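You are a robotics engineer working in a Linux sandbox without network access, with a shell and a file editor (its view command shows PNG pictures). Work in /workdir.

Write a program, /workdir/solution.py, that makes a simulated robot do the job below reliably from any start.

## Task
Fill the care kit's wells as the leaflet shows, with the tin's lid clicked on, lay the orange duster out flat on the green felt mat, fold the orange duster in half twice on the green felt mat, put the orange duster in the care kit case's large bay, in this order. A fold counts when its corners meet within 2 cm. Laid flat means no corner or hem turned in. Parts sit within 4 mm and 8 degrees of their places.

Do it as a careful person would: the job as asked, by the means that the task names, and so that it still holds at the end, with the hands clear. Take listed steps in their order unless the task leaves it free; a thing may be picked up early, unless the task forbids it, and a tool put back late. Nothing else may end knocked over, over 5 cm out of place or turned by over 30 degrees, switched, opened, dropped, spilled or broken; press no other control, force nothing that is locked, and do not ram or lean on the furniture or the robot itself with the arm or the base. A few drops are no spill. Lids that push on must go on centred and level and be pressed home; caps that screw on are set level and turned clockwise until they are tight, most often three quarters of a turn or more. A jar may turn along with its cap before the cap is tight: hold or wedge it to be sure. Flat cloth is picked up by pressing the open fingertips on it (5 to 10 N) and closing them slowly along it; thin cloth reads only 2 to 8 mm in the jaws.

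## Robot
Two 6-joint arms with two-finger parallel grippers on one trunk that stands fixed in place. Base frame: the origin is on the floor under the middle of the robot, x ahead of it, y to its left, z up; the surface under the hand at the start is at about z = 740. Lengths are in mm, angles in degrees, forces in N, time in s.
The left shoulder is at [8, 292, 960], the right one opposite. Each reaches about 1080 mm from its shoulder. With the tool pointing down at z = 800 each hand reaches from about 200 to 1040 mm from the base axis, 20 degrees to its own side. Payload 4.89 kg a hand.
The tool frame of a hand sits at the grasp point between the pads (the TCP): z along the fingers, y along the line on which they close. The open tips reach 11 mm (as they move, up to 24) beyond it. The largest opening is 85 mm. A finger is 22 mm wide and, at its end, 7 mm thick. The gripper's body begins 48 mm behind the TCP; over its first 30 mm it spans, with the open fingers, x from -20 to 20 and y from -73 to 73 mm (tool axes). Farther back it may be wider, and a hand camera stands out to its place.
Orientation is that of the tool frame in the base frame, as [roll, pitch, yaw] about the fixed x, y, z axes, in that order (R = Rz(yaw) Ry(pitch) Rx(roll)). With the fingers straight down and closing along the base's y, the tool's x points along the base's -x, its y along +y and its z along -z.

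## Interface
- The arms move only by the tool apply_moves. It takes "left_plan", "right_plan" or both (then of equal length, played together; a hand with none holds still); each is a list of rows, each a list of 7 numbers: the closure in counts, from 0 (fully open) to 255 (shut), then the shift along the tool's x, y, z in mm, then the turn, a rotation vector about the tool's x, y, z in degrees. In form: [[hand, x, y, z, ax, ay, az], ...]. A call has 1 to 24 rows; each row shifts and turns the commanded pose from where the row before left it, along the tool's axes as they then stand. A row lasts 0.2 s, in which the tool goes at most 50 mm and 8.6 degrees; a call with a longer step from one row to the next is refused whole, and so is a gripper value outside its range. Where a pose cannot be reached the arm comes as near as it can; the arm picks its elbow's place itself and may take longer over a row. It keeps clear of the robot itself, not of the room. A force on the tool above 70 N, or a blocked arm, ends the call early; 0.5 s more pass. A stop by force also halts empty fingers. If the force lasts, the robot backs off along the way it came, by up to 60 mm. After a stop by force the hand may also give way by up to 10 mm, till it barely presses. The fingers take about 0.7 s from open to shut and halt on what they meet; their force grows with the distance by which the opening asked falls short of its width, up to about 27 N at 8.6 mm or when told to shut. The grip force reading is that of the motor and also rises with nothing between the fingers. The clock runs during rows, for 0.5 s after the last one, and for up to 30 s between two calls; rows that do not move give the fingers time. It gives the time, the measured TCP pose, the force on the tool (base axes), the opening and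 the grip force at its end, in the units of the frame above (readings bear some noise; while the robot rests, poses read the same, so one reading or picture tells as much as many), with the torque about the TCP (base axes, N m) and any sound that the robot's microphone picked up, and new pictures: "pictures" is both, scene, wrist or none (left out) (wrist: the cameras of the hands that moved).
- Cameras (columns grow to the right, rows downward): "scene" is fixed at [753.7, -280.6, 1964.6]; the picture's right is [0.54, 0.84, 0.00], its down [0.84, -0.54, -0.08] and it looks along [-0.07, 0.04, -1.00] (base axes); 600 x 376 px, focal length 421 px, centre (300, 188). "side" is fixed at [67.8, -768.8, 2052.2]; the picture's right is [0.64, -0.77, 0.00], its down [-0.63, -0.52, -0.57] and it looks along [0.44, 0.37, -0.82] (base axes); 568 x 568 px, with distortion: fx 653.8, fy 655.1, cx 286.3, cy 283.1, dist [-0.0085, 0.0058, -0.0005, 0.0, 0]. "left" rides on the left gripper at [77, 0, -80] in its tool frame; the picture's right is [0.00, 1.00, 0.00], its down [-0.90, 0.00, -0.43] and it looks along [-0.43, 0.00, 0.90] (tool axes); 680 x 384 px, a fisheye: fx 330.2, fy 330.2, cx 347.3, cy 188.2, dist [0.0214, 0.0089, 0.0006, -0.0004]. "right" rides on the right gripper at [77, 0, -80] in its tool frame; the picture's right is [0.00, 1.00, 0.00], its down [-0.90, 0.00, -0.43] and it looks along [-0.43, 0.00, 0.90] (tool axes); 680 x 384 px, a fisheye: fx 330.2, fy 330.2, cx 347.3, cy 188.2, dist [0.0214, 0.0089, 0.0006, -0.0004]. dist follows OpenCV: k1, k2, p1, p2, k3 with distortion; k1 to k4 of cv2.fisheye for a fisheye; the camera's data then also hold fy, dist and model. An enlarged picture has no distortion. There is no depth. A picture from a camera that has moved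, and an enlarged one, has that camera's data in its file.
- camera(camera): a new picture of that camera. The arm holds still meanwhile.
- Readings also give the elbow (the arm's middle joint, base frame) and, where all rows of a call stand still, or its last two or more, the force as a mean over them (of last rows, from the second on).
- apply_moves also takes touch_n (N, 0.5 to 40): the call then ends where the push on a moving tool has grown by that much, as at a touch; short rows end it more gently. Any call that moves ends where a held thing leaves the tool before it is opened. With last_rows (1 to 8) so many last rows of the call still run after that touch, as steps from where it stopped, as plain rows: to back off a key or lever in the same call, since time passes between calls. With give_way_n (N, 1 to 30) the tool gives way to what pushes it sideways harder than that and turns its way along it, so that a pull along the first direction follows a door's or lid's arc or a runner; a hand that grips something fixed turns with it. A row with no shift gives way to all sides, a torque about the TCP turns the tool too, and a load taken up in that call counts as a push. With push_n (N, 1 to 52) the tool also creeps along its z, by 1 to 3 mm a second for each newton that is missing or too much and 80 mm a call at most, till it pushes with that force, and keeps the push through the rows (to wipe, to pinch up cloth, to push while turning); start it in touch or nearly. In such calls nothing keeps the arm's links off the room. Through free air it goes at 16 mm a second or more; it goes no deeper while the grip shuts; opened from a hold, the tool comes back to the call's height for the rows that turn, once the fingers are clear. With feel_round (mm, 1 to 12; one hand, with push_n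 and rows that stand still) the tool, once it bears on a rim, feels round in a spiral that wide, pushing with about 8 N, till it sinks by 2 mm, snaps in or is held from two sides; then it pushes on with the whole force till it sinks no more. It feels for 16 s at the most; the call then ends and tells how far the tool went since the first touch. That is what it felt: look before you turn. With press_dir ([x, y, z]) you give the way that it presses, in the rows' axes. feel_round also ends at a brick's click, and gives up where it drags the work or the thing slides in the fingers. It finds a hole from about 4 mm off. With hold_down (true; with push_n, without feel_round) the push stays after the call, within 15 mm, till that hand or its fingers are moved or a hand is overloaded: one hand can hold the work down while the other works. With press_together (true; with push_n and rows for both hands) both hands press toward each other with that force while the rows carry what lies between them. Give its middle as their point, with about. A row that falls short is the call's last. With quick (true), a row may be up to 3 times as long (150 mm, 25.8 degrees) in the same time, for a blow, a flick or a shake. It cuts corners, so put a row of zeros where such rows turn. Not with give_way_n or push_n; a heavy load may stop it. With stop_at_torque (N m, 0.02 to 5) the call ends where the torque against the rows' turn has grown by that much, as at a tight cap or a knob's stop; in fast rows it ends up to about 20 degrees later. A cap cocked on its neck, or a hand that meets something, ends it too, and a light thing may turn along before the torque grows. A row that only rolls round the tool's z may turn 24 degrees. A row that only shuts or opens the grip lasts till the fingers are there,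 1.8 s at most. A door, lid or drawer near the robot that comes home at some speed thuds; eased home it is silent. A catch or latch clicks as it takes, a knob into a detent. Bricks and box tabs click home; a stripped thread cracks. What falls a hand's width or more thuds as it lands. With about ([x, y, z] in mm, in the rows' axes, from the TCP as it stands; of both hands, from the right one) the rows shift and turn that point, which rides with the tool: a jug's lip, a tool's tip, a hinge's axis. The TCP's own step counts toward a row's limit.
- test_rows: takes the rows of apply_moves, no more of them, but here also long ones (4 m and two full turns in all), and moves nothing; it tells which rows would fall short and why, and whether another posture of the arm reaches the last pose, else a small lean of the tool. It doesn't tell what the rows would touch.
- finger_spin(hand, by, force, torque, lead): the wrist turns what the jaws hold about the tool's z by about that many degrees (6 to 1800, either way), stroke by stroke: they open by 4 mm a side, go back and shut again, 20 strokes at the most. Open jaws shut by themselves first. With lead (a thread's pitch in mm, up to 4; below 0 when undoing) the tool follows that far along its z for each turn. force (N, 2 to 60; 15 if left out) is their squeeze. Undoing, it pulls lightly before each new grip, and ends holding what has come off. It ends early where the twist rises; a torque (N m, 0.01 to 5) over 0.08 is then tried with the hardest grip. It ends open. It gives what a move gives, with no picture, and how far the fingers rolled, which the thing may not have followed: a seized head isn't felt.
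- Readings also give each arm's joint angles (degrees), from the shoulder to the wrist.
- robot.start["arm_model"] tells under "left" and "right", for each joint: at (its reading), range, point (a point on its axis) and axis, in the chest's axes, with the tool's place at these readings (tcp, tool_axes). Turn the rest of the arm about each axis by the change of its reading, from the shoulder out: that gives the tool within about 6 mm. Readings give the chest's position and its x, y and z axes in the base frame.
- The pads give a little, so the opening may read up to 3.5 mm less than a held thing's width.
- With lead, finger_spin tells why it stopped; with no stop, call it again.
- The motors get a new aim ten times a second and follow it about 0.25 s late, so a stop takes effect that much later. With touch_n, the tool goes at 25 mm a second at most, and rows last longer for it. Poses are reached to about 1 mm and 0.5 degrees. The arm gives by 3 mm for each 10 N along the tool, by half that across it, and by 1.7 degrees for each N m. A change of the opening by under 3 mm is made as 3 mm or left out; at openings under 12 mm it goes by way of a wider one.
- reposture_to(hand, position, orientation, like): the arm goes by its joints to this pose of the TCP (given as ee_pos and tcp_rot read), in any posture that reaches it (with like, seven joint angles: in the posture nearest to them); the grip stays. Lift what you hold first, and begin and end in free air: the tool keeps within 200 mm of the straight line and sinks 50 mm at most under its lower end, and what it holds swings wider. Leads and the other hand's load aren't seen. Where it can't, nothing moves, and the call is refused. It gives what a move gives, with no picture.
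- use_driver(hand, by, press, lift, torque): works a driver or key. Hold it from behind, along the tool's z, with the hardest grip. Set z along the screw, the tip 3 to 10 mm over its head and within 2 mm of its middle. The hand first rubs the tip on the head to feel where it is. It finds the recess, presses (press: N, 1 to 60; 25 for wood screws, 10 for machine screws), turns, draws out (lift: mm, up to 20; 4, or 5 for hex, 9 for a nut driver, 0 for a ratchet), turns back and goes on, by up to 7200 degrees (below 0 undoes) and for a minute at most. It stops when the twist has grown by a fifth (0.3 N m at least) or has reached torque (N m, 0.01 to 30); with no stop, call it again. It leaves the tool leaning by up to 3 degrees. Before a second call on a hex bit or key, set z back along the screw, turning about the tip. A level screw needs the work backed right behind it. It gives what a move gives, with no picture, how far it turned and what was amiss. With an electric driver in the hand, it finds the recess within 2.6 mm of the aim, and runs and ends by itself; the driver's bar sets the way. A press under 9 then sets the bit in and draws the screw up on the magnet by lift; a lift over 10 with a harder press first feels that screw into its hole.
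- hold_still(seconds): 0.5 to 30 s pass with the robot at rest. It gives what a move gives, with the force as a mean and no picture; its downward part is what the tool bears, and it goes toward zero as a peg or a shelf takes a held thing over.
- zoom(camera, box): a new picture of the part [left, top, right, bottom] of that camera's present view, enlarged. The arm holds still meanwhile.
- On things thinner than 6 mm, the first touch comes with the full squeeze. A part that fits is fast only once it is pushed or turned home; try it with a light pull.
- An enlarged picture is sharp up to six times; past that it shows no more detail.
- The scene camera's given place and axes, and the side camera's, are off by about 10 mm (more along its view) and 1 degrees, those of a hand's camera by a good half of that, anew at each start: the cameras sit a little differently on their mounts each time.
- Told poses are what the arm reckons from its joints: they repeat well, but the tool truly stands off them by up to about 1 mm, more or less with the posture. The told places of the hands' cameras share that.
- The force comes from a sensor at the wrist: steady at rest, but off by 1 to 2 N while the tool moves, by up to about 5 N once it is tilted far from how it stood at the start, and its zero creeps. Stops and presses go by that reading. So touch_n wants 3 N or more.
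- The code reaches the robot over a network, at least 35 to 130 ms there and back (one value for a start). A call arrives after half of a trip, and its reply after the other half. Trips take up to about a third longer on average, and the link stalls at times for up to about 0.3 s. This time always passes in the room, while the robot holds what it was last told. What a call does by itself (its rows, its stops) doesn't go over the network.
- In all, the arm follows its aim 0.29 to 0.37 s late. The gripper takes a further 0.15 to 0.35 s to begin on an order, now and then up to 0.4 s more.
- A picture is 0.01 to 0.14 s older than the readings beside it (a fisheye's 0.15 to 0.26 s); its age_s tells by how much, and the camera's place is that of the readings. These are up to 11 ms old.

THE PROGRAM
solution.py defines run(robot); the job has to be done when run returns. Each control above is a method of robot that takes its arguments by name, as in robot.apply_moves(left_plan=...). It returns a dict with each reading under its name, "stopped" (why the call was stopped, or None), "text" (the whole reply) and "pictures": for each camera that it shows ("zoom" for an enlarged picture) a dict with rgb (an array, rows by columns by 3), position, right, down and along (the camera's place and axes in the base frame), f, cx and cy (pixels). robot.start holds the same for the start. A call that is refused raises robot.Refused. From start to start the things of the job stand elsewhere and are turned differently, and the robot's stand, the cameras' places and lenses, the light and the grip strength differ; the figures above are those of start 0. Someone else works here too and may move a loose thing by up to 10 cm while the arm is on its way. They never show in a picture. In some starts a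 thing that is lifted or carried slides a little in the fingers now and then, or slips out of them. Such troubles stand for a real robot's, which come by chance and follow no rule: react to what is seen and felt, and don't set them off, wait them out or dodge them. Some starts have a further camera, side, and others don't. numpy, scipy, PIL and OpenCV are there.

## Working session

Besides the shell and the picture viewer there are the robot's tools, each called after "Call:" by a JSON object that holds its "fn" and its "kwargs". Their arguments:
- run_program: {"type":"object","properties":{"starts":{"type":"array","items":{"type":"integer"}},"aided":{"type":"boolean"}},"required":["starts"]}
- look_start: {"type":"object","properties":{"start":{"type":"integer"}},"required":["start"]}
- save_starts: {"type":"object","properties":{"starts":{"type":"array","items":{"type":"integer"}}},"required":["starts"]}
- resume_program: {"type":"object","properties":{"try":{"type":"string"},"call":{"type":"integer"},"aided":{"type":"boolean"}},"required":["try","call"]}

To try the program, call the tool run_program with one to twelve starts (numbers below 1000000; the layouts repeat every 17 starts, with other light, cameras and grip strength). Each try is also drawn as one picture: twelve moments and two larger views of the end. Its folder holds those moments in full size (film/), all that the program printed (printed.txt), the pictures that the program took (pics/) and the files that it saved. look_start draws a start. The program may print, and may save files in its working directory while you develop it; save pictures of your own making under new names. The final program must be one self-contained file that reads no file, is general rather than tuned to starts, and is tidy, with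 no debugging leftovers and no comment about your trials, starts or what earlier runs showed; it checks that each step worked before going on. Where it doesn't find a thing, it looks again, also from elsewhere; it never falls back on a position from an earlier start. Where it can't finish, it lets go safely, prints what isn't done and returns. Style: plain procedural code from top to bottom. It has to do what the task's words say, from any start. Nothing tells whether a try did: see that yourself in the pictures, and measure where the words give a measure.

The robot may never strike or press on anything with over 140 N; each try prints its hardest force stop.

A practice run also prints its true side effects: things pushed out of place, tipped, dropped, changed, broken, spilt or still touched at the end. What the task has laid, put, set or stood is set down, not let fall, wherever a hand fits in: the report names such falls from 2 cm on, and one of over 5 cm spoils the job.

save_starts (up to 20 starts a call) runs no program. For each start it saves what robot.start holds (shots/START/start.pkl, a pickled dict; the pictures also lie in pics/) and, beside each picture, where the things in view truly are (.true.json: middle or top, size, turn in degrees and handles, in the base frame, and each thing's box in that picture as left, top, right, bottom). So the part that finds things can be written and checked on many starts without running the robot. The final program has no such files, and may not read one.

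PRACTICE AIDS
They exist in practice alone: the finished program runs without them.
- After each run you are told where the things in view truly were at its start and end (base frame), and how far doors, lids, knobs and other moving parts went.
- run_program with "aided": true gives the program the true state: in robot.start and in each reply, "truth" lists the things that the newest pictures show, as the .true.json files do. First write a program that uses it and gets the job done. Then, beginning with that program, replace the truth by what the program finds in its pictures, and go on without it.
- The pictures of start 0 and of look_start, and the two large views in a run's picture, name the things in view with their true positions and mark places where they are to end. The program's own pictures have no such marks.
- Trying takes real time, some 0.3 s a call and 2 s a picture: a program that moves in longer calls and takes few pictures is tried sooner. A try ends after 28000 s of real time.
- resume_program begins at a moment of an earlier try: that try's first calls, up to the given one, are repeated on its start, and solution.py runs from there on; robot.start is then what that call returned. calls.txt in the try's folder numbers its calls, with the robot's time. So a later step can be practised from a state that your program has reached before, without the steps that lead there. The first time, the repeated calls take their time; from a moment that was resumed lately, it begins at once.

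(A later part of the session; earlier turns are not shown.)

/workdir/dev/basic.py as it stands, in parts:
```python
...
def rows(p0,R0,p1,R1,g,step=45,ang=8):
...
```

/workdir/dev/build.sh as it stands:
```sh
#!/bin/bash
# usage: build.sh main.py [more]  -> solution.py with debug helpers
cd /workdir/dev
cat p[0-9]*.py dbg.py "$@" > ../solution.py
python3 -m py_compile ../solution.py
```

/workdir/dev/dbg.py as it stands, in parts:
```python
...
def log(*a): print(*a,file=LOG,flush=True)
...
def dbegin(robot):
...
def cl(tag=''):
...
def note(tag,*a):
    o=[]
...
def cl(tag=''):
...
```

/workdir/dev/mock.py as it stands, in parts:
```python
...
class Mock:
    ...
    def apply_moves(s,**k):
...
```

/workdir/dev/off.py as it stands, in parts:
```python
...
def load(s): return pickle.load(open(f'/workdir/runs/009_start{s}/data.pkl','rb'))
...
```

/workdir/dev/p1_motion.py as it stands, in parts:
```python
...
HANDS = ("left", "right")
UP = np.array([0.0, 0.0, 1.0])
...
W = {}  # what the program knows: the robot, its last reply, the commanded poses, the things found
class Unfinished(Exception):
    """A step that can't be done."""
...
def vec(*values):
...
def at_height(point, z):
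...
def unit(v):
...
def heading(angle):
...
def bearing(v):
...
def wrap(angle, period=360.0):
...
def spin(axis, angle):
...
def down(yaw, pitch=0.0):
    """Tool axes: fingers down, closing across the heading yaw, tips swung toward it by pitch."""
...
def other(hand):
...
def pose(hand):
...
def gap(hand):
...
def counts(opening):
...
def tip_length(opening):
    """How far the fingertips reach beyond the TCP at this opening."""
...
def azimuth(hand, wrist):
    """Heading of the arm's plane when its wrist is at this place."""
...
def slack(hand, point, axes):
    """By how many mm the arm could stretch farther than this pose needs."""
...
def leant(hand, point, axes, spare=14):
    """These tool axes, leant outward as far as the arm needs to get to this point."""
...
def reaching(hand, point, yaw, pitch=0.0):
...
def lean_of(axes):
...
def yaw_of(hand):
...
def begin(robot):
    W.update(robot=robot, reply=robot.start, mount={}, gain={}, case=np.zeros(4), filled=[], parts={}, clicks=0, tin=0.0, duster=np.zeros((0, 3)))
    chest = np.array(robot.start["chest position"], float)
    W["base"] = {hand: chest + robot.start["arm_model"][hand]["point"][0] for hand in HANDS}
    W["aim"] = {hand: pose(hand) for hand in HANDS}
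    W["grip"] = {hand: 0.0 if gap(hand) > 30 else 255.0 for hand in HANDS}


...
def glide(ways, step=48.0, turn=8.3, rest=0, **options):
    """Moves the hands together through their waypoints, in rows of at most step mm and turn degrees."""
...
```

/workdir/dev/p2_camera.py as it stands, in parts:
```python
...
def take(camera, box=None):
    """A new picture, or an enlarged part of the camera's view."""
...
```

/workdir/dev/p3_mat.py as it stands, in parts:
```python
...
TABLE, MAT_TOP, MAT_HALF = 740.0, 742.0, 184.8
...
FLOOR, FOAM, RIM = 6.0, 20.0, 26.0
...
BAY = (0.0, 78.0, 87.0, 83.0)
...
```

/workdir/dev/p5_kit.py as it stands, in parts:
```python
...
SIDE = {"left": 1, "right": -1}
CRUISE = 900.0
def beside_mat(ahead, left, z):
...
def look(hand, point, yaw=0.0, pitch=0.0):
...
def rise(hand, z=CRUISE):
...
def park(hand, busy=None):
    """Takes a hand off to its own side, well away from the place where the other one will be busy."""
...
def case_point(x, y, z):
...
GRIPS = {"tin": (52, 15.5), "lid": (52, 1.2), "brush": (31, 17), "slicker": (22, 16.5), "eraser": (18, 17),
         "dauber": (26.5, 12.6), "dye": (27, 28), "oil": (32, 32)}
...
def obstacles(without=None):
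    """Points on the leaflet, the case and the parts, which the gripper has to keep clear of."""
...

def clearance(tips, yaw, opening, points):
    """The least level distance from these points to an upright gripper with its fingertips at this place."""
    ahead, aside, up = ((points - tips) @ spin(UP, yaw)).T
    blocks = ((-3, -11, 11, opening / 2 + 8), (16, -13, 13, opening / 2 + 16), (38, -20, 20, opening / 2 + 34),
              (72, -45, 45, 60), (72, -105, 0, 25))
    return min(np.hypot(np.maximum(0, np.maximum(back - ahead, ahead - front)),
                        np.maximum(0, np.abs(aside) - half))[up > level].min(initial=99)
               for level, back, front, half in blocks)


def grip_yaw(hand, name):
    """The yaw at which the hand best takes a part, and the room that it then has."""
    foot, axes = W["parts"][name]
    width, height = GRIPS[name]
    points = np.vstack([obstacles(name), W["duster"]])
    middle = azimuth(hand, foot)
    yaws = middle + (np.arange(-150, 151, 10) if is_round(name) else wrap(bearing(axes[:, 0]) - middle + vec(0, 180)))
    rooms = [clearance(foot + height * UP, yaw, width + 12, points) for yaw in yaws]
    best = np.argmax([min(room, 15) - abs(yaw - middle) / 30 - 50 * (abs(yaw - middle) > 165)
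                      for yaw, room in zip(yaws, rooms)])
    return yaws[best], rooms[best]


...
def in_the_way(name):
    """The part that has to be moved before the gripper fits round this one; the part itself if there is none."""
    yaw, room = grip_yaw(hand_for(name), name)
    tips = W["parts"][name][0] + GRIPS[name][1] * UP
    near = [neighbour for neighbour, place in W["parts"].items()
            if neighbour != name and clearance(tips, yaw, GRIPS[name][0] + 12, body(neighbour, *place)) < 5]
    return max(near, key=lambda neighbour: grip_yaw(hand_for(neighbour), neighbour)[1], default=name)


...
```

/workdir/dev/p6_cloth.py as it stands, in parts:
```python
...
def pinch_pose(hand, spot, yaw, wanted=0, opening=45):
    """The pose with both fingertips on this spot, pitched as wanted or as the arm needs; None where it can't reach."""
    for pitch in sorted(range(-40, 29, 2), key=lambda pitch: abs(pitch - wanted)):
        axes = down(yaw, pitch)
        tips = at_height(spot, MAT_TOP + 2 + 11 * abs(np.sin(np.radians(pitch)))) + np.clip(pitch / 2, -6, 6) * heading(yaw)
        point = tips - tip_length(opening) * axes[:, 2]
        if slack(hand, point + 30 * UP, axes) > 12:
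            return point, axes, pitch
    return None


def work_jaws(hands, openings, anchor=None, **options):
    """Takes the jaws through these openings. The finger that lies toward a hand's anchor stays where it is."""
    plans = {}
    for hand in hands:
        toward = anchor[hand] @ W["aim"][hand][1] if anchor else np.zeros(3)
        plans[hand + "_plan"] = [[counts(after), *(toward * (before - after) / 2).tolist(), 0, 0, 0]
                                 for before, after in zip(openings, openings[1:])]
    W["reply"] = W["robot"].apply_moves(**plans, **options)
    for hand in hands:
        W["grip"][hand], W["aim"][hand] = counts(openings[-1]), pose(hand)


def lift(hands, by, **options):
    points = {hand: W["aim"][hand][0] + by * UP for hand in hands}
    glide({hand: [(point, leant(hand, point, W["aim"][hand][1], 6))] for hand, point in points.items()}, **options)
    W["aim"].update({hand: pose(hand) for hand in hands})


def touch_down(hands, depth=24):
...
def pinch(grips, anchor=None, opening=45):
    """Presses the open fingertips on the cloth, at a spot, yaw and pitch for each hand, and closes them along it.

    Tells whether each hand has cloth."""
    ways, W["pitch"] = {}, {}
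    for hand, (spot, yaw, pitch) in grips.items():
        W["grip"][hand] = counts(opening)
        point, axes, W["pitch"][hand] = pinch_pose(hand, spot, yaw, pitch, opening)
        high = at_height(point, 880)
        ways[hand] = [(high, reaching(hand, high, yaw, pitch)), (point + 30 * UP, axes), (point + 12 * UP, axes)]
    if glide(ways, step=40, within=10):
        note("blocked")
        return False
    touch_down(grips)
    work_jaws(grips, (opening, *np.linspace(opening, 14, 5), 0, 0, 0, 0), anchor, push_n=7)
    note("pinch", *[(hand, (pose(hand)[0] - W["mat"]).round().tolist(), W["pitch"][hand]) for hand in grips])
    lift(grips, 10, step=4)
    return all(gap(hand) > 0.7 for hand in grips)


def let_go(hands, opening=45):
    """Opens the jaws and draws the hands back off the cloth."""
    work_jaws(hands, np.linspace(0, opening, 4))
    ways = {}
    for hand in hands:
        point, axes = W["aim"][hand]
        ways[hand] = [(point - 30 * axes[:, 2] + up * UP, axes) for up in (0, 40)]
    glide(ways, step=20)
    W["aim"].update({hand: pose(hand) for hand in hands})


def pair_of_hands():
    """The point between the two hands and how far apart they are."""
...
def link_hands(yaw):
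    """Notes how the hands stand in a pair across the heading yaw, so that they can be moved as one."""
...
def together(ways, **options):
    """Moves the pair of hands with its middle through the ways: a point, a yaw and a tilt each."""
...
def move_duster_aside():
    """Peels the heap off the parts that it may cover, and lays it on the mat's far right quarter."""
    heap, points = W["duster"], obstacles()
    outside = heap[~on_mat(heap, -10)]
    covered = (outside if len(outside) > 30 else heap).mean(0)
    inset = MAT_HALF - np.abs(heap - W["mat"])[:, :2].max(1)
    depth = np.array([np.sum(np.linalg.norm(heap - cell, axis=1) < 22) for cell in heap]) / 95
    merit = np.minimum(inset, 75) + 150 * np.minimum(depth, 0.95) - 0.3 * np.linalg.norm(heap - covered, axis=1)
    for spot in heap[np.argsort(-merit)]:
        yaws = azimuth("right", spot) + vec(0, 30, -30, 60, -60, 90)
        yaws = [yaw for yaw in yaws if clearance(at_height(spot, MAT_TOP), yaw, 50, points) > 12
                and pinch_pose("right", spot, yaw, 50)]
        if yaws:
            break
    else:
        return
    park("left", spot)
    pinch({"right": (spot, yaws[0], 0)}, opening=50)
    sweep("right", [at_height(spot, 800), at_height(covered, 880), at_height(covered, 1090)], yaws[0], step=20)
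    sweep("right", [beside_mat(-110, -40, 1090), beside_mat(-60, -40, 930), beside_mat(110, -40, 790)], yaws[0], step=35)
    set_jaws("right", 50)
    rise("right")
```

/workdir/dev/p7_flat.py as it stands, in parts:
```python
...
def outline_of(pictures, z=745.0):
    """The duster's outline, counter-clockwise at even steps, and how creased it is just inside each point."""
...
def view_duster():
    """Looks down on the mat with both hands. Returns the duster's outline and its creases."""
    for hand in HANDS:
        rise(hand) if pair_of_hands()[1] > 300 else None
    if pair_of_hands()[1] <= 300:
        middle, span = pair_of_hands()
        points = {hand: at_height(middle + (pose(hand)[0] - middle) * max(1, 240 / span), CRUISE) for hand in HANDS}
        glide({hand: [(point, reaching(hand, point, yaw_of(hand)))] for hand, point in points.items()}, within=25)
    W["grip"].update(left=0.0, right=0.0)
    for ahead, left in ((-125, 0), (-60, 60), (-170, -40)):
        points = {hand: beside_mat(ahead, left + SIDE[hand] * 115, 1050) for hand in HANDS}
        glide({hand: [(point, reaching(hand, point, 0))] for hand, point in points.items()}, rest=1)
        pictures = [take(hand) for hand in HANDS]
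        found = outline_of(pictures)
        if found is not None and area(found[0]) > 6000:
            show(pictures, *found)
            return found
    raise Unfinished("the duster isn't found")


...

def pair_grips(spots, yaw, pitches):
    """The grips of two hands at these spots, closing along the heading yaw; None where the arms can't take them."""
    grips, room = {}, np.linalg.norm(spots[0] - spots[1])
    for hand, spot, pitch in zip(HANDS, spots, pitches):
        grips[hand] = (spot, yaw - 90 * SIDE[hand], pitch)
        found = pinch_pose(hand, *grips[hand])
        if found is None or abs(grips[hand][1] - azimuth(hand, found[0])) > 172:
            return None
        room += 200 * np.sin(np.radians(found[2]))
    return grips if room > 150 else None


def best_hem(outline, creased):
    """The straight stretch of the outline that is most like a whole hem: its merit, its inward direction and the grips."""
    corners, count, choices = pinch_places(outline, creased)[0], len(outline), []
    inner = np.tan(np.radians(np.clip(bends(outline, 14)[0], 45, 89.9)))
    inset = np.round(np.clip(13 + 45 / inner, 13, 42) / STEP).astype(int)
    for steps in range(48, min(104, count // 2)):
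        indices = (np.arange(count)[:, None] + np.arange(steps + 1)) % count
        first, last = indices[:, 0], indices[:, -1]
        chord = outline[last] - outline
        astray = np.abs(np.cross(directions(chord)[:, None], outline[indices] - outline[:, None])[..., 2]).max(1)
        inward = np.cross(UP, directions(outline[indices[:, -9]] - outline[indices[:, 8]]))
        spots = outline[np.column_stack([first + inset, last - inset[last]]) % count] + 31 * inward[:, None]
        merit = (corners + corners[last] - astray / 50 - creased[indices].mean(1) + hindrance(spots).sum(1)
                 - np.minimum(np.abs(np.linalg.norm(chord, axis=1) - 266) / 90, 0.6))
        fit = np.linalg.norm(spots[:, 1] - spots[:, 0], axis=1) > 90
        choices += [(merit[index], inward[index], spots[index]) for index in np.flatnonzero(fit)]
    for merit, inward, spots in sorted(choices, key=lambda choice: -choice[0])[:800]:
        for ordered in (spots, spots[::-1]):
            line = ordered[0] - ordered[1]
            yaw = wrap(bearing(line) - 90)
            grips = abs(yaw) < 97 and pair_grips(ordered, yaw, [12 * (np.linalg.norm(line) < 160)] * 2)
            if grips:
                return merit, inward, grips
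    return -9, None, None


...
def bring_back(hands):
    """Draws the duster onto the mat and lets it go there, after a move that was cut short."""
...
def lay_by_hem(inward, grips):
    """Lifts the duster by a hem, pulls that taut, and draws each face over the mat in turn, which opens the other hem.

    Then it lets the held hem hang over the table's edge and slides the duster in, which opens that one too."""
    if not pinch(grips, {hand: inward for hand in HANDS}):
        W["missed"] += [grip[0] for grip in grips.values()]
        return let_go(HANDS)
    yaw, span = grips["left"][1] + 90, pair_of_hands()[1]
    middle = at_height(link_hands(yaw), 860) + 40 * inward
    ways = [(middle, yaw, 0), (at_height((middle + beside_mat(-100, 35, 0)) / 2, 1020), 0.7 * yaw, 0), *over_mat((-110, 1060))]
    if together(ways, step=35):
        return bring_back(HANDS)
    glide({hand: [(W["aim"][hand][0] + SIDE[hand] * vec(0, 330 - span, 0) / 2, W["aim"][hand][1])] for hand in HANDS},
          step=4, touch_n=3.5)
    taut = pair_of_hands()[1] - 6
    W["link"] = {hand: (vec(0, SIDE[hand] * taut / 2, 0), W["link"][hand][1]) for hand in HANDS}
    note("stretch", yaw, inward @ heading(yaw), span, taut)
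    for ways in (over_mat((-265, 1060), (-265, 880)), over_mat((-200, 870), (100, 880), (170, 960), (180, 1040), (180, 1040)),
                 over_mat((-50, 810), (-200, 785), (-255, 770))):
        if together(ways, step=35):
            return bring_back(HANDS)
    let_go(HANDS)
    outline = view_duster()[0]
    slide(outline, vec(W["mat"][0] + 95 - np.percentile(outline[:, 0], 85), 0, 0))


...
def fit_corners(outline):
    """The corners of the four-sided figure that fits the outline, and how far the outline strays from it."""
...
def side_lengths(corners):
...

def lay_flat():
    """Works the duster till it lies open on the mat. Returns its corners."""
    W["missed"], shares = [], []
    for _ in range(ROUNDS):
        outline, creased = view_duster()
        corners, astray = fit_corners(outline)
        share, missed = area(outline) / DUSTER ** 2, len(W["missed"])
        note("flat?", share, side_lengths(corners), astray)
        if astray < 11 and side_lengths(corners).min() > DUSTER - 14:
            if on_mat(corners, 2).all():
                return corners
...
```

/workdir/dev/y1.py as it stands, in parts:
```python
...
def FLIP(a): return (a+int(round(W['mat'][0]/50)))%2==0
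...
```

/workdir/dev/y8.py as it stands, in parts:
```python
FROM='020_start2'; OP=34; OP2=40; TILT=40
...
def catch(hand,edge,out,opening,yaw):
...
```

```bash
cd /workdir/dev; cat > y9.py <<'EOF'
MATS=[(720,-180),(520,20),(720,-130),(720,-230),(870,-180),(770,-80),(670,-30),(820,-80),(770,-30),(770,-180),(670,-180),(870,-30)]
def rows_to(h,poses):
    p0,r0=pose(h); rows=[]
    for p,r in poses:
        rows.append([150,*(r0.T@(p-p0)).tolist(),*Rotation.from_matrix(r0.T@r).as_rotvec(degrees=True).tolist()]); p0,r0=p,r
    return rows
def run(robot):
    dbegin(robot); first=True
    for m in MATS:
      for tag,lay,cx,cy,end in (('A',-8,-92,20,1),('B',-8,-92,20,-1),('C',20,-65,20,1),('D',30,-45,20,1),('E',-20,-65,20,-1)):
        c=vec(m[0]+cx,m[1]+cy,766); e=c+end*115*heading(lay+90); yaw=wrap(lay+90,180); plans={}; sl=[]
        for h in HANDS:
            p=e+SIDE[h]*52*heading(yaw+90); r=down(yaw-90*SIDE[h],9); sl.append(round(slack(h,p,r)))
            q=at_height(e+SIDE[h]*200*heading(90),950)
            plans[h+'_plan']=rows_to(h,[(q,reaching(h,q,-45*SIDE[h])),(q,reaching(h,q,yaw/2-70*SIDE[h])),(p+100*UP,r),(p,r)])
        try: t=robot.test_rows(**plans)['text']
        except Exception as x: t='EXC '+str(x)
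        log(m,tag,sl,t.replace('\n',' ')[:330])
EOF
./build.sh y9.py
```

```text
(no output)
```

Call:
{"fn": "run_program", "kwargs": {"starts": [0], "aided": true}}

```text
start 0: the program ran to its end; ended at 3 s after 60 calls; force stops 0; side effects: none; picture: runs/030_start0/film.png
truly, at the start (base frame, mm): care kit case middle [669.0, -566.0, 753.0], turned -158.0 degrees; beeswax tin middle [591.0, 77.0, 755.0], turned -142.0 degrees; buffing brush middle [717.0, 266.0, 755.0], turned 78.0 degrees; leather oil bottle middle [770.0, 163.0, 778.0], turned 174.0 degrees; leather dye bottle middle [726.0, 36.0, 774.0], turned 170.0 degrees; wool dauber middle [523.0, 41.0, 766.0], turned -99.0 degrees; edge slicker middle [587.0, 217.0, 754.0], turned 8.0 degrees; suede eraser middle [699.0, 134.0, 757.0], turned -40.0 degrees; beeswax tin lid middle [600.0, 359.0, 744.0], turned -20.0 degrees; orange duster middle [583.0, -67.0, 758.0], its own corners [[502.0, 25.0, 749.0], [565.0, -72.0, 744.0], [556.0, -124.0, 743.0], [638.0, 12.0, 742.0]], 27% lying open; green felt mat top [720.0, -180.0, 742.0], turned -90.0 degrees; care kit case's large bay top [698.0, -639.0, 746.0], turned -158.0 degrees; kit leaflet middle [909.0, 240.0, 873.0], turned -90.0 degrees
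truly, at the end (base frame, mm): care kit case middle [669.0, -566.0, 753.0], turned -158.0 degrees; beeswax tin middle [591.0, 77.0, 755.0], turned -142.0 degrees; buffing brush middle [717.0, 266.0, 755.0], turned 78.0 degrees; leather oil bottle middle [770.0, 163.0, 778.0], turned 174.0 degrees; leather dye bottle middle [726.0, 36.0, 774.0], turned 170.0 degrees; wool dauber middle [523.0, 41.0, 766.0], turned -99.0 degrees; edge slicker middle [587.0, 217.0, 754.0], turned 8.0 degrees; suede eraser middle [699.0, 134.0, 757.0], turned -40.0 degrees; beeswax tin lid middle [600.0, 359.0, 744.0], turned -20.0 degrees; orange duster middle [583.0, -67.0, 758.0], its own corners [[502.0, 25.0, 749.0], [565.0, -72.0, 744.0], [556.0, -124.0, 743.0], [638.0, 12.0, 742.0]], 27% lying open; green felt mat top [720.0, -180.0, 742.0], turned -90.0 degrees; care kit case's large bay top [698.0, -639.0, 746.0], turned -158.0 degrees; kit leaflet middle [909.0, 240.0, 873.0], turned -90.0 degrees
```

```bash
cd /workdir; d=$(ls -d runs/* | tail -1); head -3 $d/log.txt; cut -c1-150 $d/log.txt | sed -E 's/Nothing (was )?moved\.?//' | head -70
```

```text
(720, -180) A [257, 161] every row is in reach
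(720, -180) B [103, 271] left hand would fall short: row 3 (row 3: the arm would meet the other arm; short by 36.0 mm and 4.0 degrees; another posture of the arm reaches the last pose) right hand would fall short: row 3 (row 3: the arm would meet the other arm; short by 19.0 mm and 5.0 degrees; another posture of the arm reaches the last pose)
(720, -180) C [148, 351] every row is in reach
(720, -180) A [257, 161] every row is in reach
(720, -180) B [103, 271] left hand would fall short: row 3 (row 3: the arm would meet the other arm; short by 36.0 mm and 4.0 degrees; another posture
(720, -180) C [148, 351] every row is in reach
(720, -180) D [156, 357] every row is in reach
(720, -180) E [118, 275] every row is in reach
(520, 20) A [549, 192] every row is in reach
(520, 20) B [383, 376] every row is in reach
(520, 20) C [428, 328] every row is in reach
(520, 20) D [436, 345] every row is in reach
(520, 20) E [400, 384] every row is in reach
(720, -130) A [291, 136] every row is in reach
(720, -130) B [144, 259] left hand would fall short: row 3, 4 (row 3: the arm would meet the other arm; short by 19.0 mm and 2.0 degrees; another post
(720, -130) C [176, 320] every row is in reach
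(720, -130) D [183, 327] every row is in reach
(720, -130) E [158, 264] every row is in reach
(720, -230) A [222, 184] every row is in reach
(720, -230) B [60, 280] left hand would fall short: row 3 (row 3: the arm would meet the other arm; short by 42.0 mm and 5.0 degrees; no clear posture
(720, -230) C [119, 379] every row is in reach
(720, -230) D [126, 383] every row is in reach
(720, -230) E [76, 282] left hand would fall short: row 3 (row 3: the arm would meet the other arm; short by 11.0 mm and 1.0 degrees; no clear posture
(870, -180) A [138, 25] every row is in reach
(870, -180) B [9, 122] left hand would fall short: row 3 (row 3: the arm would meet the other arm; short by 34.0 mm and 4.0 degrees; another posture o
(870, -180) C [19, 221] every row is in reach
(870, -180) D [27, 224] every row is in reach
(870, -180) E [21, 125] every row is in reach
(770, -80) A [279, 67] every row is in reach
(770, -80) B [152, 196] left hand would fall short: row 3 (row 3: the arm would meet the other arm; short by 10.0 mm and 1.0 degrees; another posture 
(770, -80) C [156, 248] every row is in reach
(770, -80) D [163, 256] every row is in reach
(770, -80) E [164, 201] every row is in reach
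(670, -30) A [393, 119] every row is in reach
(670, -30) B [256, 271] left hand would fall short: row 3 (row 3: the arm would meet the other arm; short by 5.0 mm and 0.0 degrees; another posture o
(670, -30) C [269, 285] every row is in reach
(670, -30) D [276, 296] every row is in reach
(670, -30) E [269, 277] every row is in reach
(820, -80) A [236, 24] every row is in reach
(820, -80) B [117, 148] left hand would fall short: row 3 (row 3: the arm would meet the other arm; short by 10.0 mm and 1.0 degrees; another posture 
(820, -80) C [110, 208] every row is in reach
(820, -80) D [117, 215] every row is in reach
(820, -80) E [128, 153] every row is in reach
(770, -30) A [306, 38] every row is in reach
(770, -30) B [189, 178] every row is in reach
(770, -30) C [176, 214] every row is in reach
(770, -30) D [184, 223] every row is in reach
(770, -30) E [200, 184] every row is in reach
(770, -180) A [219, 116] every row is in reach
(770, -180) B [73, 222] left hand would fall short: row 3 (row 3: the arm would meet the other arm; short by 35.0 mm and 4.0 degrees; another posture 
(770, -180) C [106, 309] every row is in reach
(770, -180) D [114, 313] every row is in reach
(770, -180) E [87, 225] every row is in reach
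(670, -180) A [294, 205] every row is in reach
(670, -180) B [130, 321] left hand would fall short: row 3 (row 3: the arm would meet the other arm; short by 36.0 mm and 4.0 degrees; another posture
(670, -180) C [189, 392] every row is in reach
(670, -180) D [197, 399] every row is in reach
(670, -180) E [146, 325] every row is in reach
(870, -30) A [215, -46] right hand would fall short: row 3, 4 (row 3: joint 3 at its end (1 is at the shoulder); short by 73.0 mm and 20.0 degrees; no
(870, -30) B [115, 84] left hand would fall short: row 3 (row 3: the arm would meet the other arm; short by 12.0 mm and 1.0 degrees; another posture o
(870, -30) C [82, 137] every row is in reach
(870, -30) D [89, 144] every row is in reach
(870, -30) E [124, 89] every row is in reach
```

```bash
cd /workdir/dev; cp p8_fold.py old/p8_v1.py; python3 - <<'EOF'
import re
s=open('p5_kit.py').read()
s=s.replace('''def clearance(tips, yaw, opening, points):
    """The least level distance from these points to an upright gripper with its fingertips at this place."""
    ahead, aside, up = ((points - tips) @ spin(UP, yaw)).T''','''def clearance(tips, axes, opening, points):
    """The least sideways distance from these points to a gripper with its fingertips at this place."""
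    ahead, aside, up = ((points - tips) @ axes @ down(0)).T''')
s=s.replace("clearance(foot + height * UP, yaw,","clearance(foot + height * UP, down(yaw),").replace("clearance(tips, yaw, GRIPS","clearance(tips, down(yaw), GRIPS")
open('p5_kit.py','w').write(s)

s=open('p6_cloth.py').read()
s=s.replace("clearance(at_height(spot, MAT_TOP), yaw, 50","clearance(at_height(spot, MAT_TOP), down(yaw), 50")
s=s.replace('''        if slack(hand, point + 30 * UP, axes) > 12:
            return point, axes, pitch
''','''        if slack(hand, point + 30 * UP, axes) > 12:
            return (point, axes, pitch) if clearance(tips, axes, opening, W["in the way"]) > 4 else None
''')
s=s.replace('''    ways, W["pitch"] = {}, {}
''','''    ways = {}
''').replace('''point, axes, W["pitch"][hand] = pinch_pose(''','''point, axes, _ = pinch_pose(''').replace(''', W["pitch"][hand]) for hand in grips])''',''', round(lean_of(pose(hand)[1]))) for hand in grips])''')
s=s.replace('''def let_go(hands''','''def catch(grips, outward, opening, roll):
    """Takes all the layers at an edge, at a point, yaw and pitch for each hand. Tells whether each hand has cloth.

    The inner finger pins the cloth, and the outer one, rolled down onto the mat, sweeps the edge up against it."""
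    ways = {}
    for hand, (edge, yaw, pitch) in grips.items():
        W["grip"][hand] = counts(opening)
        axes = spin(np.cross(UP, outward), roll) @ down(yaw, pitch)
        point = at_height(edge - (opening / 2 - 6) * outward, MAT_TOP + 4) - tip_length(opening) * axes[:, 2]
        high = point + 130 * UP - 30 * heading(yaw)
        ways[hand] = [(high, leant(hand, high, axes)), (point + 50 * UP, leant(hand, point + 50 * UP, axes, 6)), (point + 13 * UP, axes)]
    if glide(ways, within=10):
        note("blocked")
        return False
    touch_down(grips)
    work_jaws(grips, (opening, opening, *np.linspace(opening, 14, 5), 0, 0, 0, 0), {hand: -outward for hand in grips}, push_n=9)
    lift(grips, 10, step=4)
    note("catch", *[(hand, (pose(hand)[0] - W["mat"]).round().tolist()) for hand in grips])
    return all(gap(hand) > 0.7 for hand in grips)


def let_go(hands''')
s=s.replace('''    heap, points = W["duster"], obstacles()
''','''    heap, W["in the way"] = W["duster"], obstacles()
''').replace('''        yaws = [yaw for yaw in yaws if clearance(at_height(spot, MAT_TOP), down(yaw), 50, points) > 12
                and pinch_pose("right", spot, yaw, 50)]''','''        yaws = [yaw for yaw in yaws if pinch_pose("right", spot, yaw, 0, 62)]''')
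open('p6_cloth.py','w').write(s)

s=open('p7_flat.py').read()
a=s.index('def pair_grips'); b=s.index('def best_hem')
s=s[:a]+'''def pair_grips(spots, yaw, pitch=0):
    """The grips of two hands at these spots, closing along the heading yaw; None where the arms can't take them.

    Where there is room, the right hand's camera is turned toward the left hand, away from the case."""
    for sides in ((1, 1), (1, -1)):
        grips, room = {}, np.linalg.norm(spots[0] - spots[1]) - 70 * (sides[1] > 0)
        for hand, spot, side in zip(HANDS, spots, sides):
            grips[hand] = (spot, yaw - 90 * side, pitch * side * SIDE[hand])
            found = pinch_pose(hand, *grips[hand])
            if found is None or abs(grips[hand][1] - azimuth(hand, found[0])) > 168:
                room = -999
                break
            room += 200 * np.sin(np.radians(found[2])) * side * SIDE[hand]
        if room > 150:
            return grips
    return None


'''+s[b:]
s=s.replace("pair_grips(ordered, yaw, [12 * (np.linalg.norm(line) < 160)] * 2)","pair_grips(ordered, yaw, 12 * (np.linalg.norm(line) < 160))")
s=s.replace('''    for hand in HANDS:
        rise(hand) if pair_of_hands()[1] > 300 else None
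    if pair_of_hands()[1] <= 300:
        middle, span = pair_of_hands()
        points = {hand: at_height(middle + (pose(hand)[0] - middle) * max(1, 240 / span), CRUISE) for hand in HANDS}
        glide({hand: [(point, reaching(hand, point, yaw_of(hand)))] for hand, point in points.items()}, within=25)
''','''    middle, span = pair_of_hands()
    points = {hand: at_height(middle + (pose(hand)[0] - middle) * max(1, 240 / span), max(CRUISE, pose(hand)[0][2]))
              for hand in HANDS}
    glide({hand: [(point, reaching(hand, point, yaw_of(hand)))] for hand, point in points.items()}, within=25)
''')
s=s.replace('''    W["missed"], shares = [], []
''','''    W["missed"], W["in the way"], shares = [], obstacles(), []
''')
s=s.replace('''def lay_flat():''','''def measure_duster():
    """The duster's corners, its sides from the shortest to the longest, and how far it is from four-sided."""
    corners, astray = fit_corners(view_duster()[0])
    note("measured", np.sort(side_lengths(corners)), astray)
    return corners, np.sort(side_lengths(corners)), astray


def lay_flat():''')
open('p7_flat.py','w').write(s)
EOF
cat > p8_fold.py <<'EOF'


# ---------------------------------------------------------------- folding the duster and putting it away

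def side_toward(corners, course):
    """The middle of the side that faces this heading, its outward direction, and the middle of the side across from it."""
    middles = (corners + np.roll(corners, -1, 0)) / 2
    side = np.argmax(middles @ heading(course))
    return middles[side], unit(np.cross(corners[(side + 1) % 4] - corners[side], UP)), middles[side - 2]


def fold_first(corners):
    """Lifts the duster by the line that halves it, and lays the two hanging halves down on each other."""
    for course in (90, 130, 50):
        left, _, right = side_toward(corners, course)
        yaw = bearing(left - right) - 90
        grips = pair_grips([left - 14 * heading(yaw + 90), right + 14 * heading(yaw + 90)], yaw)
        if grips:
            break
    if not grips or not pinch(grips):
        return let_go(HANDS)
    middle = link_hands(yaw)

    def stage(back, z, tilt):
        return beside_mat(-127, 8, z) + back * heading(20), 20, tilt

    if (together([(at_height(middle, 800), yaw, 0), (at_height(middle, 900), yaw, 0), stage(190, 900, 15)], step=20, rest=3)
            or together([stage(160, 872, 20), stage(40, 785, 35), stage(0, 772, 35)], step=15, rest=1)):
        return bring_back(HANDS)
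    let_go(HANDS, 20)


def fold_second(corners):
    """Lifts the doubled duster by one end, lays its lower half on the mat, and doubles the upper half back over it."""
    end, outward, _ = side_toward(corners, 110)
    yaw, half = bearing(-outward), side_lengths(corners).min() / 2 - 17
    grips = {hand: (end + SIDE[hand] * half * heading(yaw + 90), yaw - 90 * SIDE[hand], 9) for hand in HANDS}
    if not catch(grips, outward, 34, 2):
        return let_go(HANDS)
    middle = link_hands(yaw)

    def stage(ahead, up):
        return beside_mat(ahead, 70, MAT_TOP + tip_length(0) + up), 0, 0

    if (together([(middle - 50 * outward + 100 * UP, yaw, 0), (middle - 70 * outward + 255 * UP, yaw / 2, 0), stage(0, 270)], step=25, rest=4)
            or together([stage(-64, 225), stage(-189, 100)], step=15, rest=2)):
        return bring_back(HANDS)
    seen = outline_of([take(hand) for hand in HANDS])
    free_end = np.clip(np.percentile(seen[0][:, 0], 92) - W["mat"][0], -60, 10) if seen else -24
    note("half", free_end, take("right")); cl()
    together([stage(free_end - 110, 92), stage(free_end - 72, 56), stage(free_end - 48, 24), stage(free_end - 44, 14)], step=12, rest=1)
    work_jaws(HANDS, (0, 28, 28), {hand: -heading(0) for hand in HANDS})
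    wipe = (vec(40, 0, -2), vec(55, 0, 10), vec(55, 0, 50))
    glide({hand: [(W["aim"][hand][0] + by, W["aim"][hand][1]) for by in wipe] for hand in HANDS}, step=10, within=25)


def put_in_bay(corners):
    """Takes the folded duster by its last fold, and lays it into the large bay."""
    edge, outward, _ = side_toward(corners, 180)
    bay = case_point(*BAY[:2], FLOOR)
    course = min(W["case"][3] + vec(0, 180), key=lambda course: heading(course) @ (bay - W["base"]["right"]))
    turn = 90 if heading(course - 90) @ heading(W["case"][3] + 90) < 0 else -90
    first, last = bearing(outward) + turn, course + 180 + turn
    if not FLIP: first, last = bearing(outward) - turn, course - turn

    def stage(tips, yaw, toward, tilt):
        axes = leant("right", tips + tip_length(0) * UP, spin(np.cross(UP, toward), tilt) @ down(yaw))
        return tips - tip_length(0) * axes[:, 2], axes

    def lay(*ways):
        return {"right": [stage(bay + ahead * heading(course) + up * UP, last, heading(course), tilt) for ahead, up, tilt in ways]}

    park("left")
    if not catch({"right": (edge, first, 0)}, outward, OPEN, 8):
        return let_go(["right"])
    glide({"right": [stage(edge - inward * outward + up * UP, first, outward, 0) for inward, up in ((55, 60), (120, 125), (120, 205))]}, step=15)
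    note("hang", take("right"))
    glide(lay((-80, 205, 0), (-80, 135, 5)), step=30, rest=3)
    note("over bay", take("right"))
    held = OPEN - 6
    glide(lay((-55, 95, 12), (-5, 52, 25), (66 - held, 24, 30), (72 - held, 16, 30)), step=12, rest=1)
    note("in bay", take("right"))
    let_go(["right"], 24)
    note("bay", look("right", at_height(bay - (30, 0, 0), 950)))
    cl("end")


def fold_and_stow():
    """Lays the duster flat, folds it twice and puts it away. A fold that comes out badly is opened and made again."""
    for _ in range(TRIES):
        fold_first(lay_flat())
        corners, sides, astray = measure_duster()
        if astray > 11 or sides[0] < 128 or sides[1] > 146 or sides[2] < 260 or sides[3] > 286:
            continue
        fold_second(corners)
        corners, sides, astray = measure_duster()
        if astray > 11 or sides[0] < 128 or sides[3] > 152:
            continue
        put_in_bay(corners)
        return
    raise Unfinished("the duster doesn't get folded")
EOF
cat > z1.py <<'EOF'
ROUNDS=9; OPEN=38; FLIP=True; TRIES=1; FROM='020_start2'
def run(robot):
    dbegin(robot); log('wall',time.strftime('%X'))
    try:
        W.update(pickle.load(open(f'/workdir/runs/{FROM}/views.pkl','rb'))[-1]['W']); W['missed']=[]
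        fold_and_stow()
    except Exception:
        import traceback; log(traceback.format_exc())
    log('wall',time.strftime('%X'))
EOF
sed -i 's/duster=np.zeros((0, 3)))/duster=np.zeros((0, 3)))\n    W["in the way"] = np.zeros((0, 3))/' p1_motion.py
./build.sh z1.py; cat mock.py | head -40; cat /tmp/a.py
```

```text
exec(open('/workdir/dev/off.py').read())
import os; os.makedirs('/tmp/mock',exist_ok=True); os.chdir('/tmp/mock')
exec(open('/workdir/dev/dbg.py').read())
class Mock:
    Refused=RuntimeError
    def __init__(s,start,pics):
        s.start=start; s.r={k:v for k,v in start.items() if k!='pictures'}; s.pics=pics; s.n=0; s.worst={}; s.r['clock']=0
    def apply_moves(s,**k):
        for h in HANDS:
            rows=k.get(h+'_plan')
            if rows is None: continue
            assert 1<=len(rows)<=24
            p=np.array(s.r[h+'_ee_pos'],float); R=Rotation.from_euler('xyz',s.r[h+'_tcp_rot'],degrees=True).as_matrix()
            for row in rows:
                lim=3 if k.get('quick') else 1
                assert 0<=row[0]<=255 and np.linalg.norm(row[1:4])<=50*lim and np.linalg.norm(row[4:])<=8.6*lim,row
                p=p+R@row[1:4]; R=R@Rotation.from_rotvec(row[4:],degrees=True).as_matrix()
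                sl=slack(h,p,R)
                if sl<3: print('REACH',h,(p-W['mat']).round(),round(sl))
            s.r[h+'_ee_pos']=p; s.r[h+'_tcp_rot']=Rotation.from_matrix(R).as_euler('xyz',degrees=True)
            s.r[h+'_finger_gap']=max(2.0,float(np.interp(row[0],[0,40,80,120,160,200,241,255],[85,72.4,58.4,45.2,32.4,18.5,4,0])))
        s.r['clock']+=1; s.r['stopped']=None; s.r['text']=''
        return dict(s.r)
    def camera(s,camera): return dict(s.r,pictures={camera:s.pics[camera]})
def mock(n=2):
    D,T,start=loadcal(n); keepW={k:W[k] for k in('mount','gain','mat','case','mat place')}
    dbegin(Mock(start,{h:[d for d in D if d['camera']==h and d['tag']=='cal'][0] for h in HANDS})); W.update(keepW); W['truth']=T
def square(c,yaw,hx=130,hy=130):
    k=c+np.array([(hx,hy,0),(-hx,hy,0),(-hx,-hy,0),(hx,-hy,0)])@spin(UP,yaw).T
    return k,np.vstack([np.linspace(a,b,int(np.linalg.norm(a-b)/3),endpoint=False) for a,b in zip(k,np.roll(k,-1,0))])
exec(open('/workdir/dev/mock.py').read())
exec(open('/workdir/dev/y3.py').read())
ROUNDS=2
for n in (4,13,2,3,9):
    mock(n); print(n,W['mat']); W['missed']=[]
    try: lay_flat()
    except Unfinished as e: print(e)
    for yaw,hx,hy in ((0,135,100),(0,100,135),(30,135,100)):
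        k,o=square(beside_mat(-40,35,745),yaw,hx,hy); c=np.zeros(len(o))
        t=time.time(); m,inw,g=best_hem(o,c); print(yaw,round(m,2),inw,[((x[0]-W['mat'])[:2].round(),round(x[1])) for x in g.values()],round(time.time()-t,1))
        lay_by_hem(inw,g)
    k,o=square(beside_mat(-35,35,745),3,135,135); fold_first(k); print(W['pitch'])
    k,o=square(beside_mat(-90,25*(n!=13)-10,745),-8,70,135); ow=fold_second(k); print(W['pitch'])
    k,o=square(beside_mat(-85,20,745),-8,70,67); put_in_bay(k,ow)
    bring_back(HANDS); bring_back(['right'])
    slide(o,vec(5,30,0))
# roll sign: which finger is lower
out=vec(1,0,0); ax=spin(np.cross(UP,out),ROLL)@down(90); print('outer finger z',[ (s*ax[:,1]).round(2) for s in (1,-1)])
ax=spin(heading(90),35)@down(90); print('tips for course +x',ax[:,2])
```

Call:
{"fn": "resume_program", "kwargs": {"try": "020_start2", "call": 87, "aided": true}}

```text
start 2: the program ran to its end; ended at 268 s after 49 calls; force stops 0; side effects: none; picture: runs/031_start2/film.png
truly, at the start (base frame, mm): care kit case middle [733.0, -458.0, 753.0], turned 100.0 degrees; beeswax tin middle [724.0, 96.0, 755.0], turned -99.0 degrees; buffing brush middle [666.0, 419.0, 755.0], turned -101.0 degrees; leather oil bottle middle [575.0, 79.0, 778.0], turned 21.0 degrees; leather dye bottle middle [731.0, 216.0, 774.0], turned 112.0 degrees; wool dauber middle [668.0, 167.0, 766.0], turned -107.0 degrees; edge slicker middle [546.0, 371.0, 754.0], turned 119.0 degrees; suede eraser middle [636.0, 263.0, 757.0], turned 163.0 degrees; beeswax tin lid middle [580.0, 184.0, 744.0], turned -143.0 degrees; orange duster middle [633.0, 24.0, 759.0], its own corners [[569.0, 42.0, 743.0], [619.0, 11.0, 744.0], [628.0, -45.0,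 748.0], [617.0, 138.0, 741.0]], 27% lying open; green felt mat top [720.0, -130.0, 742.0], turned -90.0 degrees; care kit case's large bay top [656.0, -471.0, 746.0], turned 100.0 degrees
truly, at the end (base frame, mm): care kit case middle [733.0, -458.0, 753.0], turned 100.0 degrees; beeswax tin middle [724.0, 96.0, 755.0], turned -99.0 degrees; buffing brush middle [666.0, 419.0, 755.0], turned -101.0 degrees; leather oil bottle middle [575.0, 79.0, 778.0], turned 21.0 degrees; leather dye bottle middle [731.0, 216.0, 774.0], turned 112.0 degrees; wool dauber middle [668.0, 167.0, 766.0], turned -107.0 degrees; edge slicker middle [546.0, 371.0, 754.0], turned 119.0 degrees; suede eraser middle [636.0, 263.0, 757.0], turned 163.0 degrees; beeswax tin lid middle [580.0, 184.0, 744.0], turned -143.0 degrees; orange duster middle [655.0, -476.0, 752.0], its own corners [[583.0, -500.0, 747.0], [586.0, -519.0, 746.0], [611.0, -562.0, 747.0], [625.0, -562.0, 749.0]], 28% lying open; green felt mat top [720.0, -130.0, 742.0], turned -90.0 degrees; care kit case's large bay top [656.0, -471.0, 746.0], turned 100.0 degrees; kit leaflet middle [907.0, 290.0, 873.0], turned -92.0 degrees
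```

```bash
cd /workdir; d=$(ls -d runs/* | tail -1); cat $d/log.txt | cut -c1-200; python3 dev/rows.py pics/a.png 250 'd0[2-9]*.png,d1*.png' $d
```

```text
wall 23:31:16
   cloth  [[-174, 151, 1], [100, 166, 1], [112, -102, 5], [-163, -118, 1]] open 1.0 top 8.0 sides [275. 269. 276. 270.] diag [383. 388.]
[6/172 #4] flat? 1.02 [274.5 273.5 271.8 271.8] 5.17 |  | gap 85.1 85.1
[29/183 #8] pinch ('left', [-37.0, 146.0, 25.0], 0) ('right', [-25.0, -100.0, 26.0], 0) |  | gap 2.1 2.1
   cloth  [[-44, 182, 1], [-44, 183, 2], [46, -73, 7], [49, -73, 1]] open 0.51 top 9.0 sides [  1. 273.   7. 273.] diag [272. 274.]
[90/200 #17] measured [133.9 136.1 273.2 275.4] 3.11 |  | gap 85.1 85.1
[125/214 #22] catch ('left', [-49.0, 152.0, 32.0]) ('right', [-148.0, 117.0, 33.0]) |  | gap 3.2 3.2
[180/223 #27] half -18.0 |  | gap 2.9 3.2
   cloth  [[-189, 138, 97], [-189, 125, 114], [-25, 142, 4], [-35, 142, 1]] open 0.32 top 116.0 sides [ 21. 198.  10. 182.] diag [189. 192.]
   cloth  [[-26, 142, 17], [-17, 134, 7], [-23, 141, 3], [-35, 142, 1]] open 0.25 top 18.0 sides [16. 10. 12. 18.] diag [14. 21.]
[228/236 #34] measured [131.5 136.3 136.6 137.9] 3.86 |  | gap 85.1 84.7
[259/248 #39] catch ('right', [-120.0, 71.0, 33.0]) |  | gap 85.1 10.8
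[280/252 #41] hang |  | gap 85.1 10.8
[319/258 #43] over bay |  | gap 85.1 2.9
[358/262 #45] in bay |  | gap 85.1 2.9
[382/268 #49] bay |  | gap 85.1 23.2
   cloth end [[-137, -370, 5], [-134, -389, 4], [-109, -432, 5], [-95, -432, 7]] open 0.28 top 29.0 sides [19. 50. 14. 75.] diag [68. 58.]
wall 23:37:37
```

View /workdir/pics/a.png

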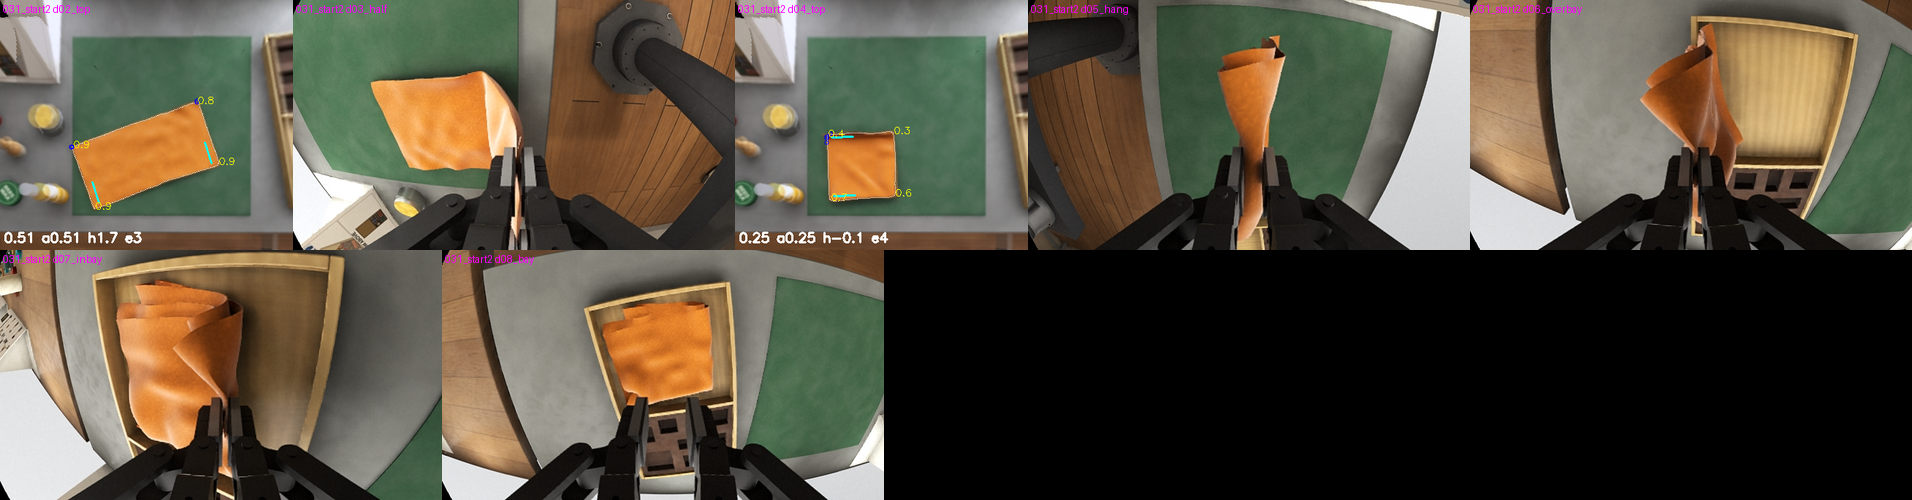

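```bash
cd /workdir/dev; python3 - <<'EOF'
s=open('p6_cloth.py').read()
a=s.index('def work_jaws'); b=s.index('def lift')
s=s[:a]+'''def step_roll(step, opening):
    """The roll, in radians, at which one fingertip stands higher than the other by this step."""
    return np.arcsin(step / max(opening, 16))


def work_jaws(hands, openings, anchor=None, step=0.0, **options):
    """Takes the jaws through these openings. The finger that lies toward the anchor stays where it is.

    If that finger stands on a step of cloth, the hand rolls so that the other one keeps on the mat."""
    plans = {}
    for hand in hands:
        toward = np.zeros(3) if anchor is None else vec(0, np.sign(anchor @ W["aim"][hand][1][:, 1]), 0)
        plans[hand + "_plan"] = rows = []
        for before, after in zip(openings, openings[1:]):
            roll = step_roll(step, after) - step_roll(step, before)
            travel = toward * ((before - after) / 2 - roll * tip_length(after)) + UP * roll * after / 2
            rows.append([counts(after), *travel.tolist(), *(np.degrees(roll) * np.cross(UP, toward)).tolist()])
    W["reply"] = W["robot"].apply_moves(**plans, **options)
    for hand in hands:
        W["grip"][hand], W["aim"][hand] = counts(openings[-1]), pose(hand)


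'''+s[b:]
s=s.replace("def catch(grips, outward, opening, roll):","def catch(grips, outward, opening, layers):")
s=s.replace("spin(np.cross(UP, outward), roll) @ down(yaw, pitch)","spin(np.cross(UP, outward), np.degrees(step_roll(layers, opening))) @ down(yaw, pitch)")
s=s.replace("(opening, opening, *np.linspace(opening, 14, 5), 0, 0, 0, 0), {hand: -outward for hand in grips}, push_n=9)","(opening, opening, *np.arange(opening, 11, -5), 0, 0, 0, 0), -outward, layers, push_n=9)")
open('p6_cloth.py','w').write(s)
s=open('p7_flat.py').read()
s=s.replace("pinch(grips, {hand: inward for hand in HANDS})","pinch(grips, inward)")
open('p7_flat.py','w').write(s)
s=open('p8_fold.py').read()
s=s.replace("{hand: -heading(0) for hand in HANDS}","-heading(0)").replace("min() / 2 - 17","min() / 2 - 14")
s=s.replace("stage(free_end - 110, 92), stage(free_end - 72, 56), stage(free_end - 48, 24), stage(free_end - 44, 14)","stage(free_end - 116, 92), stage(free_end - 78, 56), stage(free_end - 54, 24), stage(free_end - 50, 14)")
a=s.index('def put_in_bay'); b=s.index('def fold_and_stow')
s=s[:a]+'''def put_in_bay(corners):
    """Takes the folded duster where its four corners meet, and lays it into the large bay along the diagonal."""
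    tip = corners[np.argmax(corners @ heading(45))]
    outward = unit(tip - corners.mean(0))
    bay = case_point(*BAY[:2], FLOOR)
    course = min(W["case"][3] + vec(45, 135), key=lambda course: heading(course) @ (bay - W["base"]["right"]))
    turn = min((90, -90), key=lambda turn: max(abs(wrap(toward + turn - azimuth("right", place)))
                                               for place, toward in ((tip, bearing(outward)), (bay, course + 180))))
    first, last = bearing(outward) + turn, course + 180 + turn

    def stage(tips, yaw, toward, tilt):
        axes = leant("right", tips + tip_length(0) * UP, spin(np.cross(UP, toward), tilt) @ down(yaw))
        return tips - tip_length(0) * axes[:, 2], axes

    def lay(*ways):
        return {"right": [stage(bay + ahead * heading(course) + up * UP, last, heading(course), tilt) for ahead, up, tilt in ways]}

    park("left")
    if not catch({"right": (tip - 3 * outward, first, 0)}, outward, OPEN, 4):
        return let_go(["right"])
    held = OPEN - 3
    glide({"right": [stage(tip - (held + 25) * outward + 35 * UP, first, outward, 0)]}, step=12, rest=1)
    note("peel", take("right")); cl()
    glide({"right": [stage(tip - inward * outward + up * UP, first, outward, 0) for inward, up in ((165, 150), (165, 240))]}, step=15)
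    note("hang", take("right"))
    length = 194 - held
    glide(lay((-100, 240, 0), (-100, length + 25, 5)), step=30, rest=3)
    note("over bay", take("right"))
    glide(lay((-70, length - 14, 12), (-5, 62, 25), (94 - held, 24, 30), (100 - held, 16, 30)), step=12, rest=1)
    note("in bay", take("right"))
    let_go(["right"], 24)
    note("bay", look("right", at_height(bay - (30, 0, 0), 950)))
    cl("end")


'''+s[b:]
open('p8_fold.py','w').write(s)
EOF
cat > z2.py <<'EOF'
ROUNDS=9; OPEN=52; TRIES=1; FROM='020_start2'
def run(robot):
    dbegin(robot); log('wall',time.strftime('%X'))
    try:
        W.update(pickle.load(open(f'/workdir/runs/{FROM}/views.pkl','rb'))[-1]['W']); W['missed']=[]
        put_in_bay(measure_duster()[0])
    except Exception:
        import traceback; log(traceback.format_exc())
    log('wall',time.strftime('%X'))
EOF
./build.sh z2.py; sed -n '117,123p' ../runs/031_start2/calls.txt
cat > /workdir/dev/last <<'EOF'
#!/bin/bash
cd /workdir; d=$(ls -d runs/* | tail -1); cat $d/log.txt | cut -c1-200; python3 dev/rows.py pics/a.png ${2:-250} "${1:-d*.png}" $d
EOF
chmod +x last
```

```text
117 231.6 s apply_moves
118 232.8 s apply_moves
119 235.9 s apply_moves
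120 236.0 s camera
121 236.0 s camera
122 238.5 s apply_moves
123 242.0 s apply_moves
```

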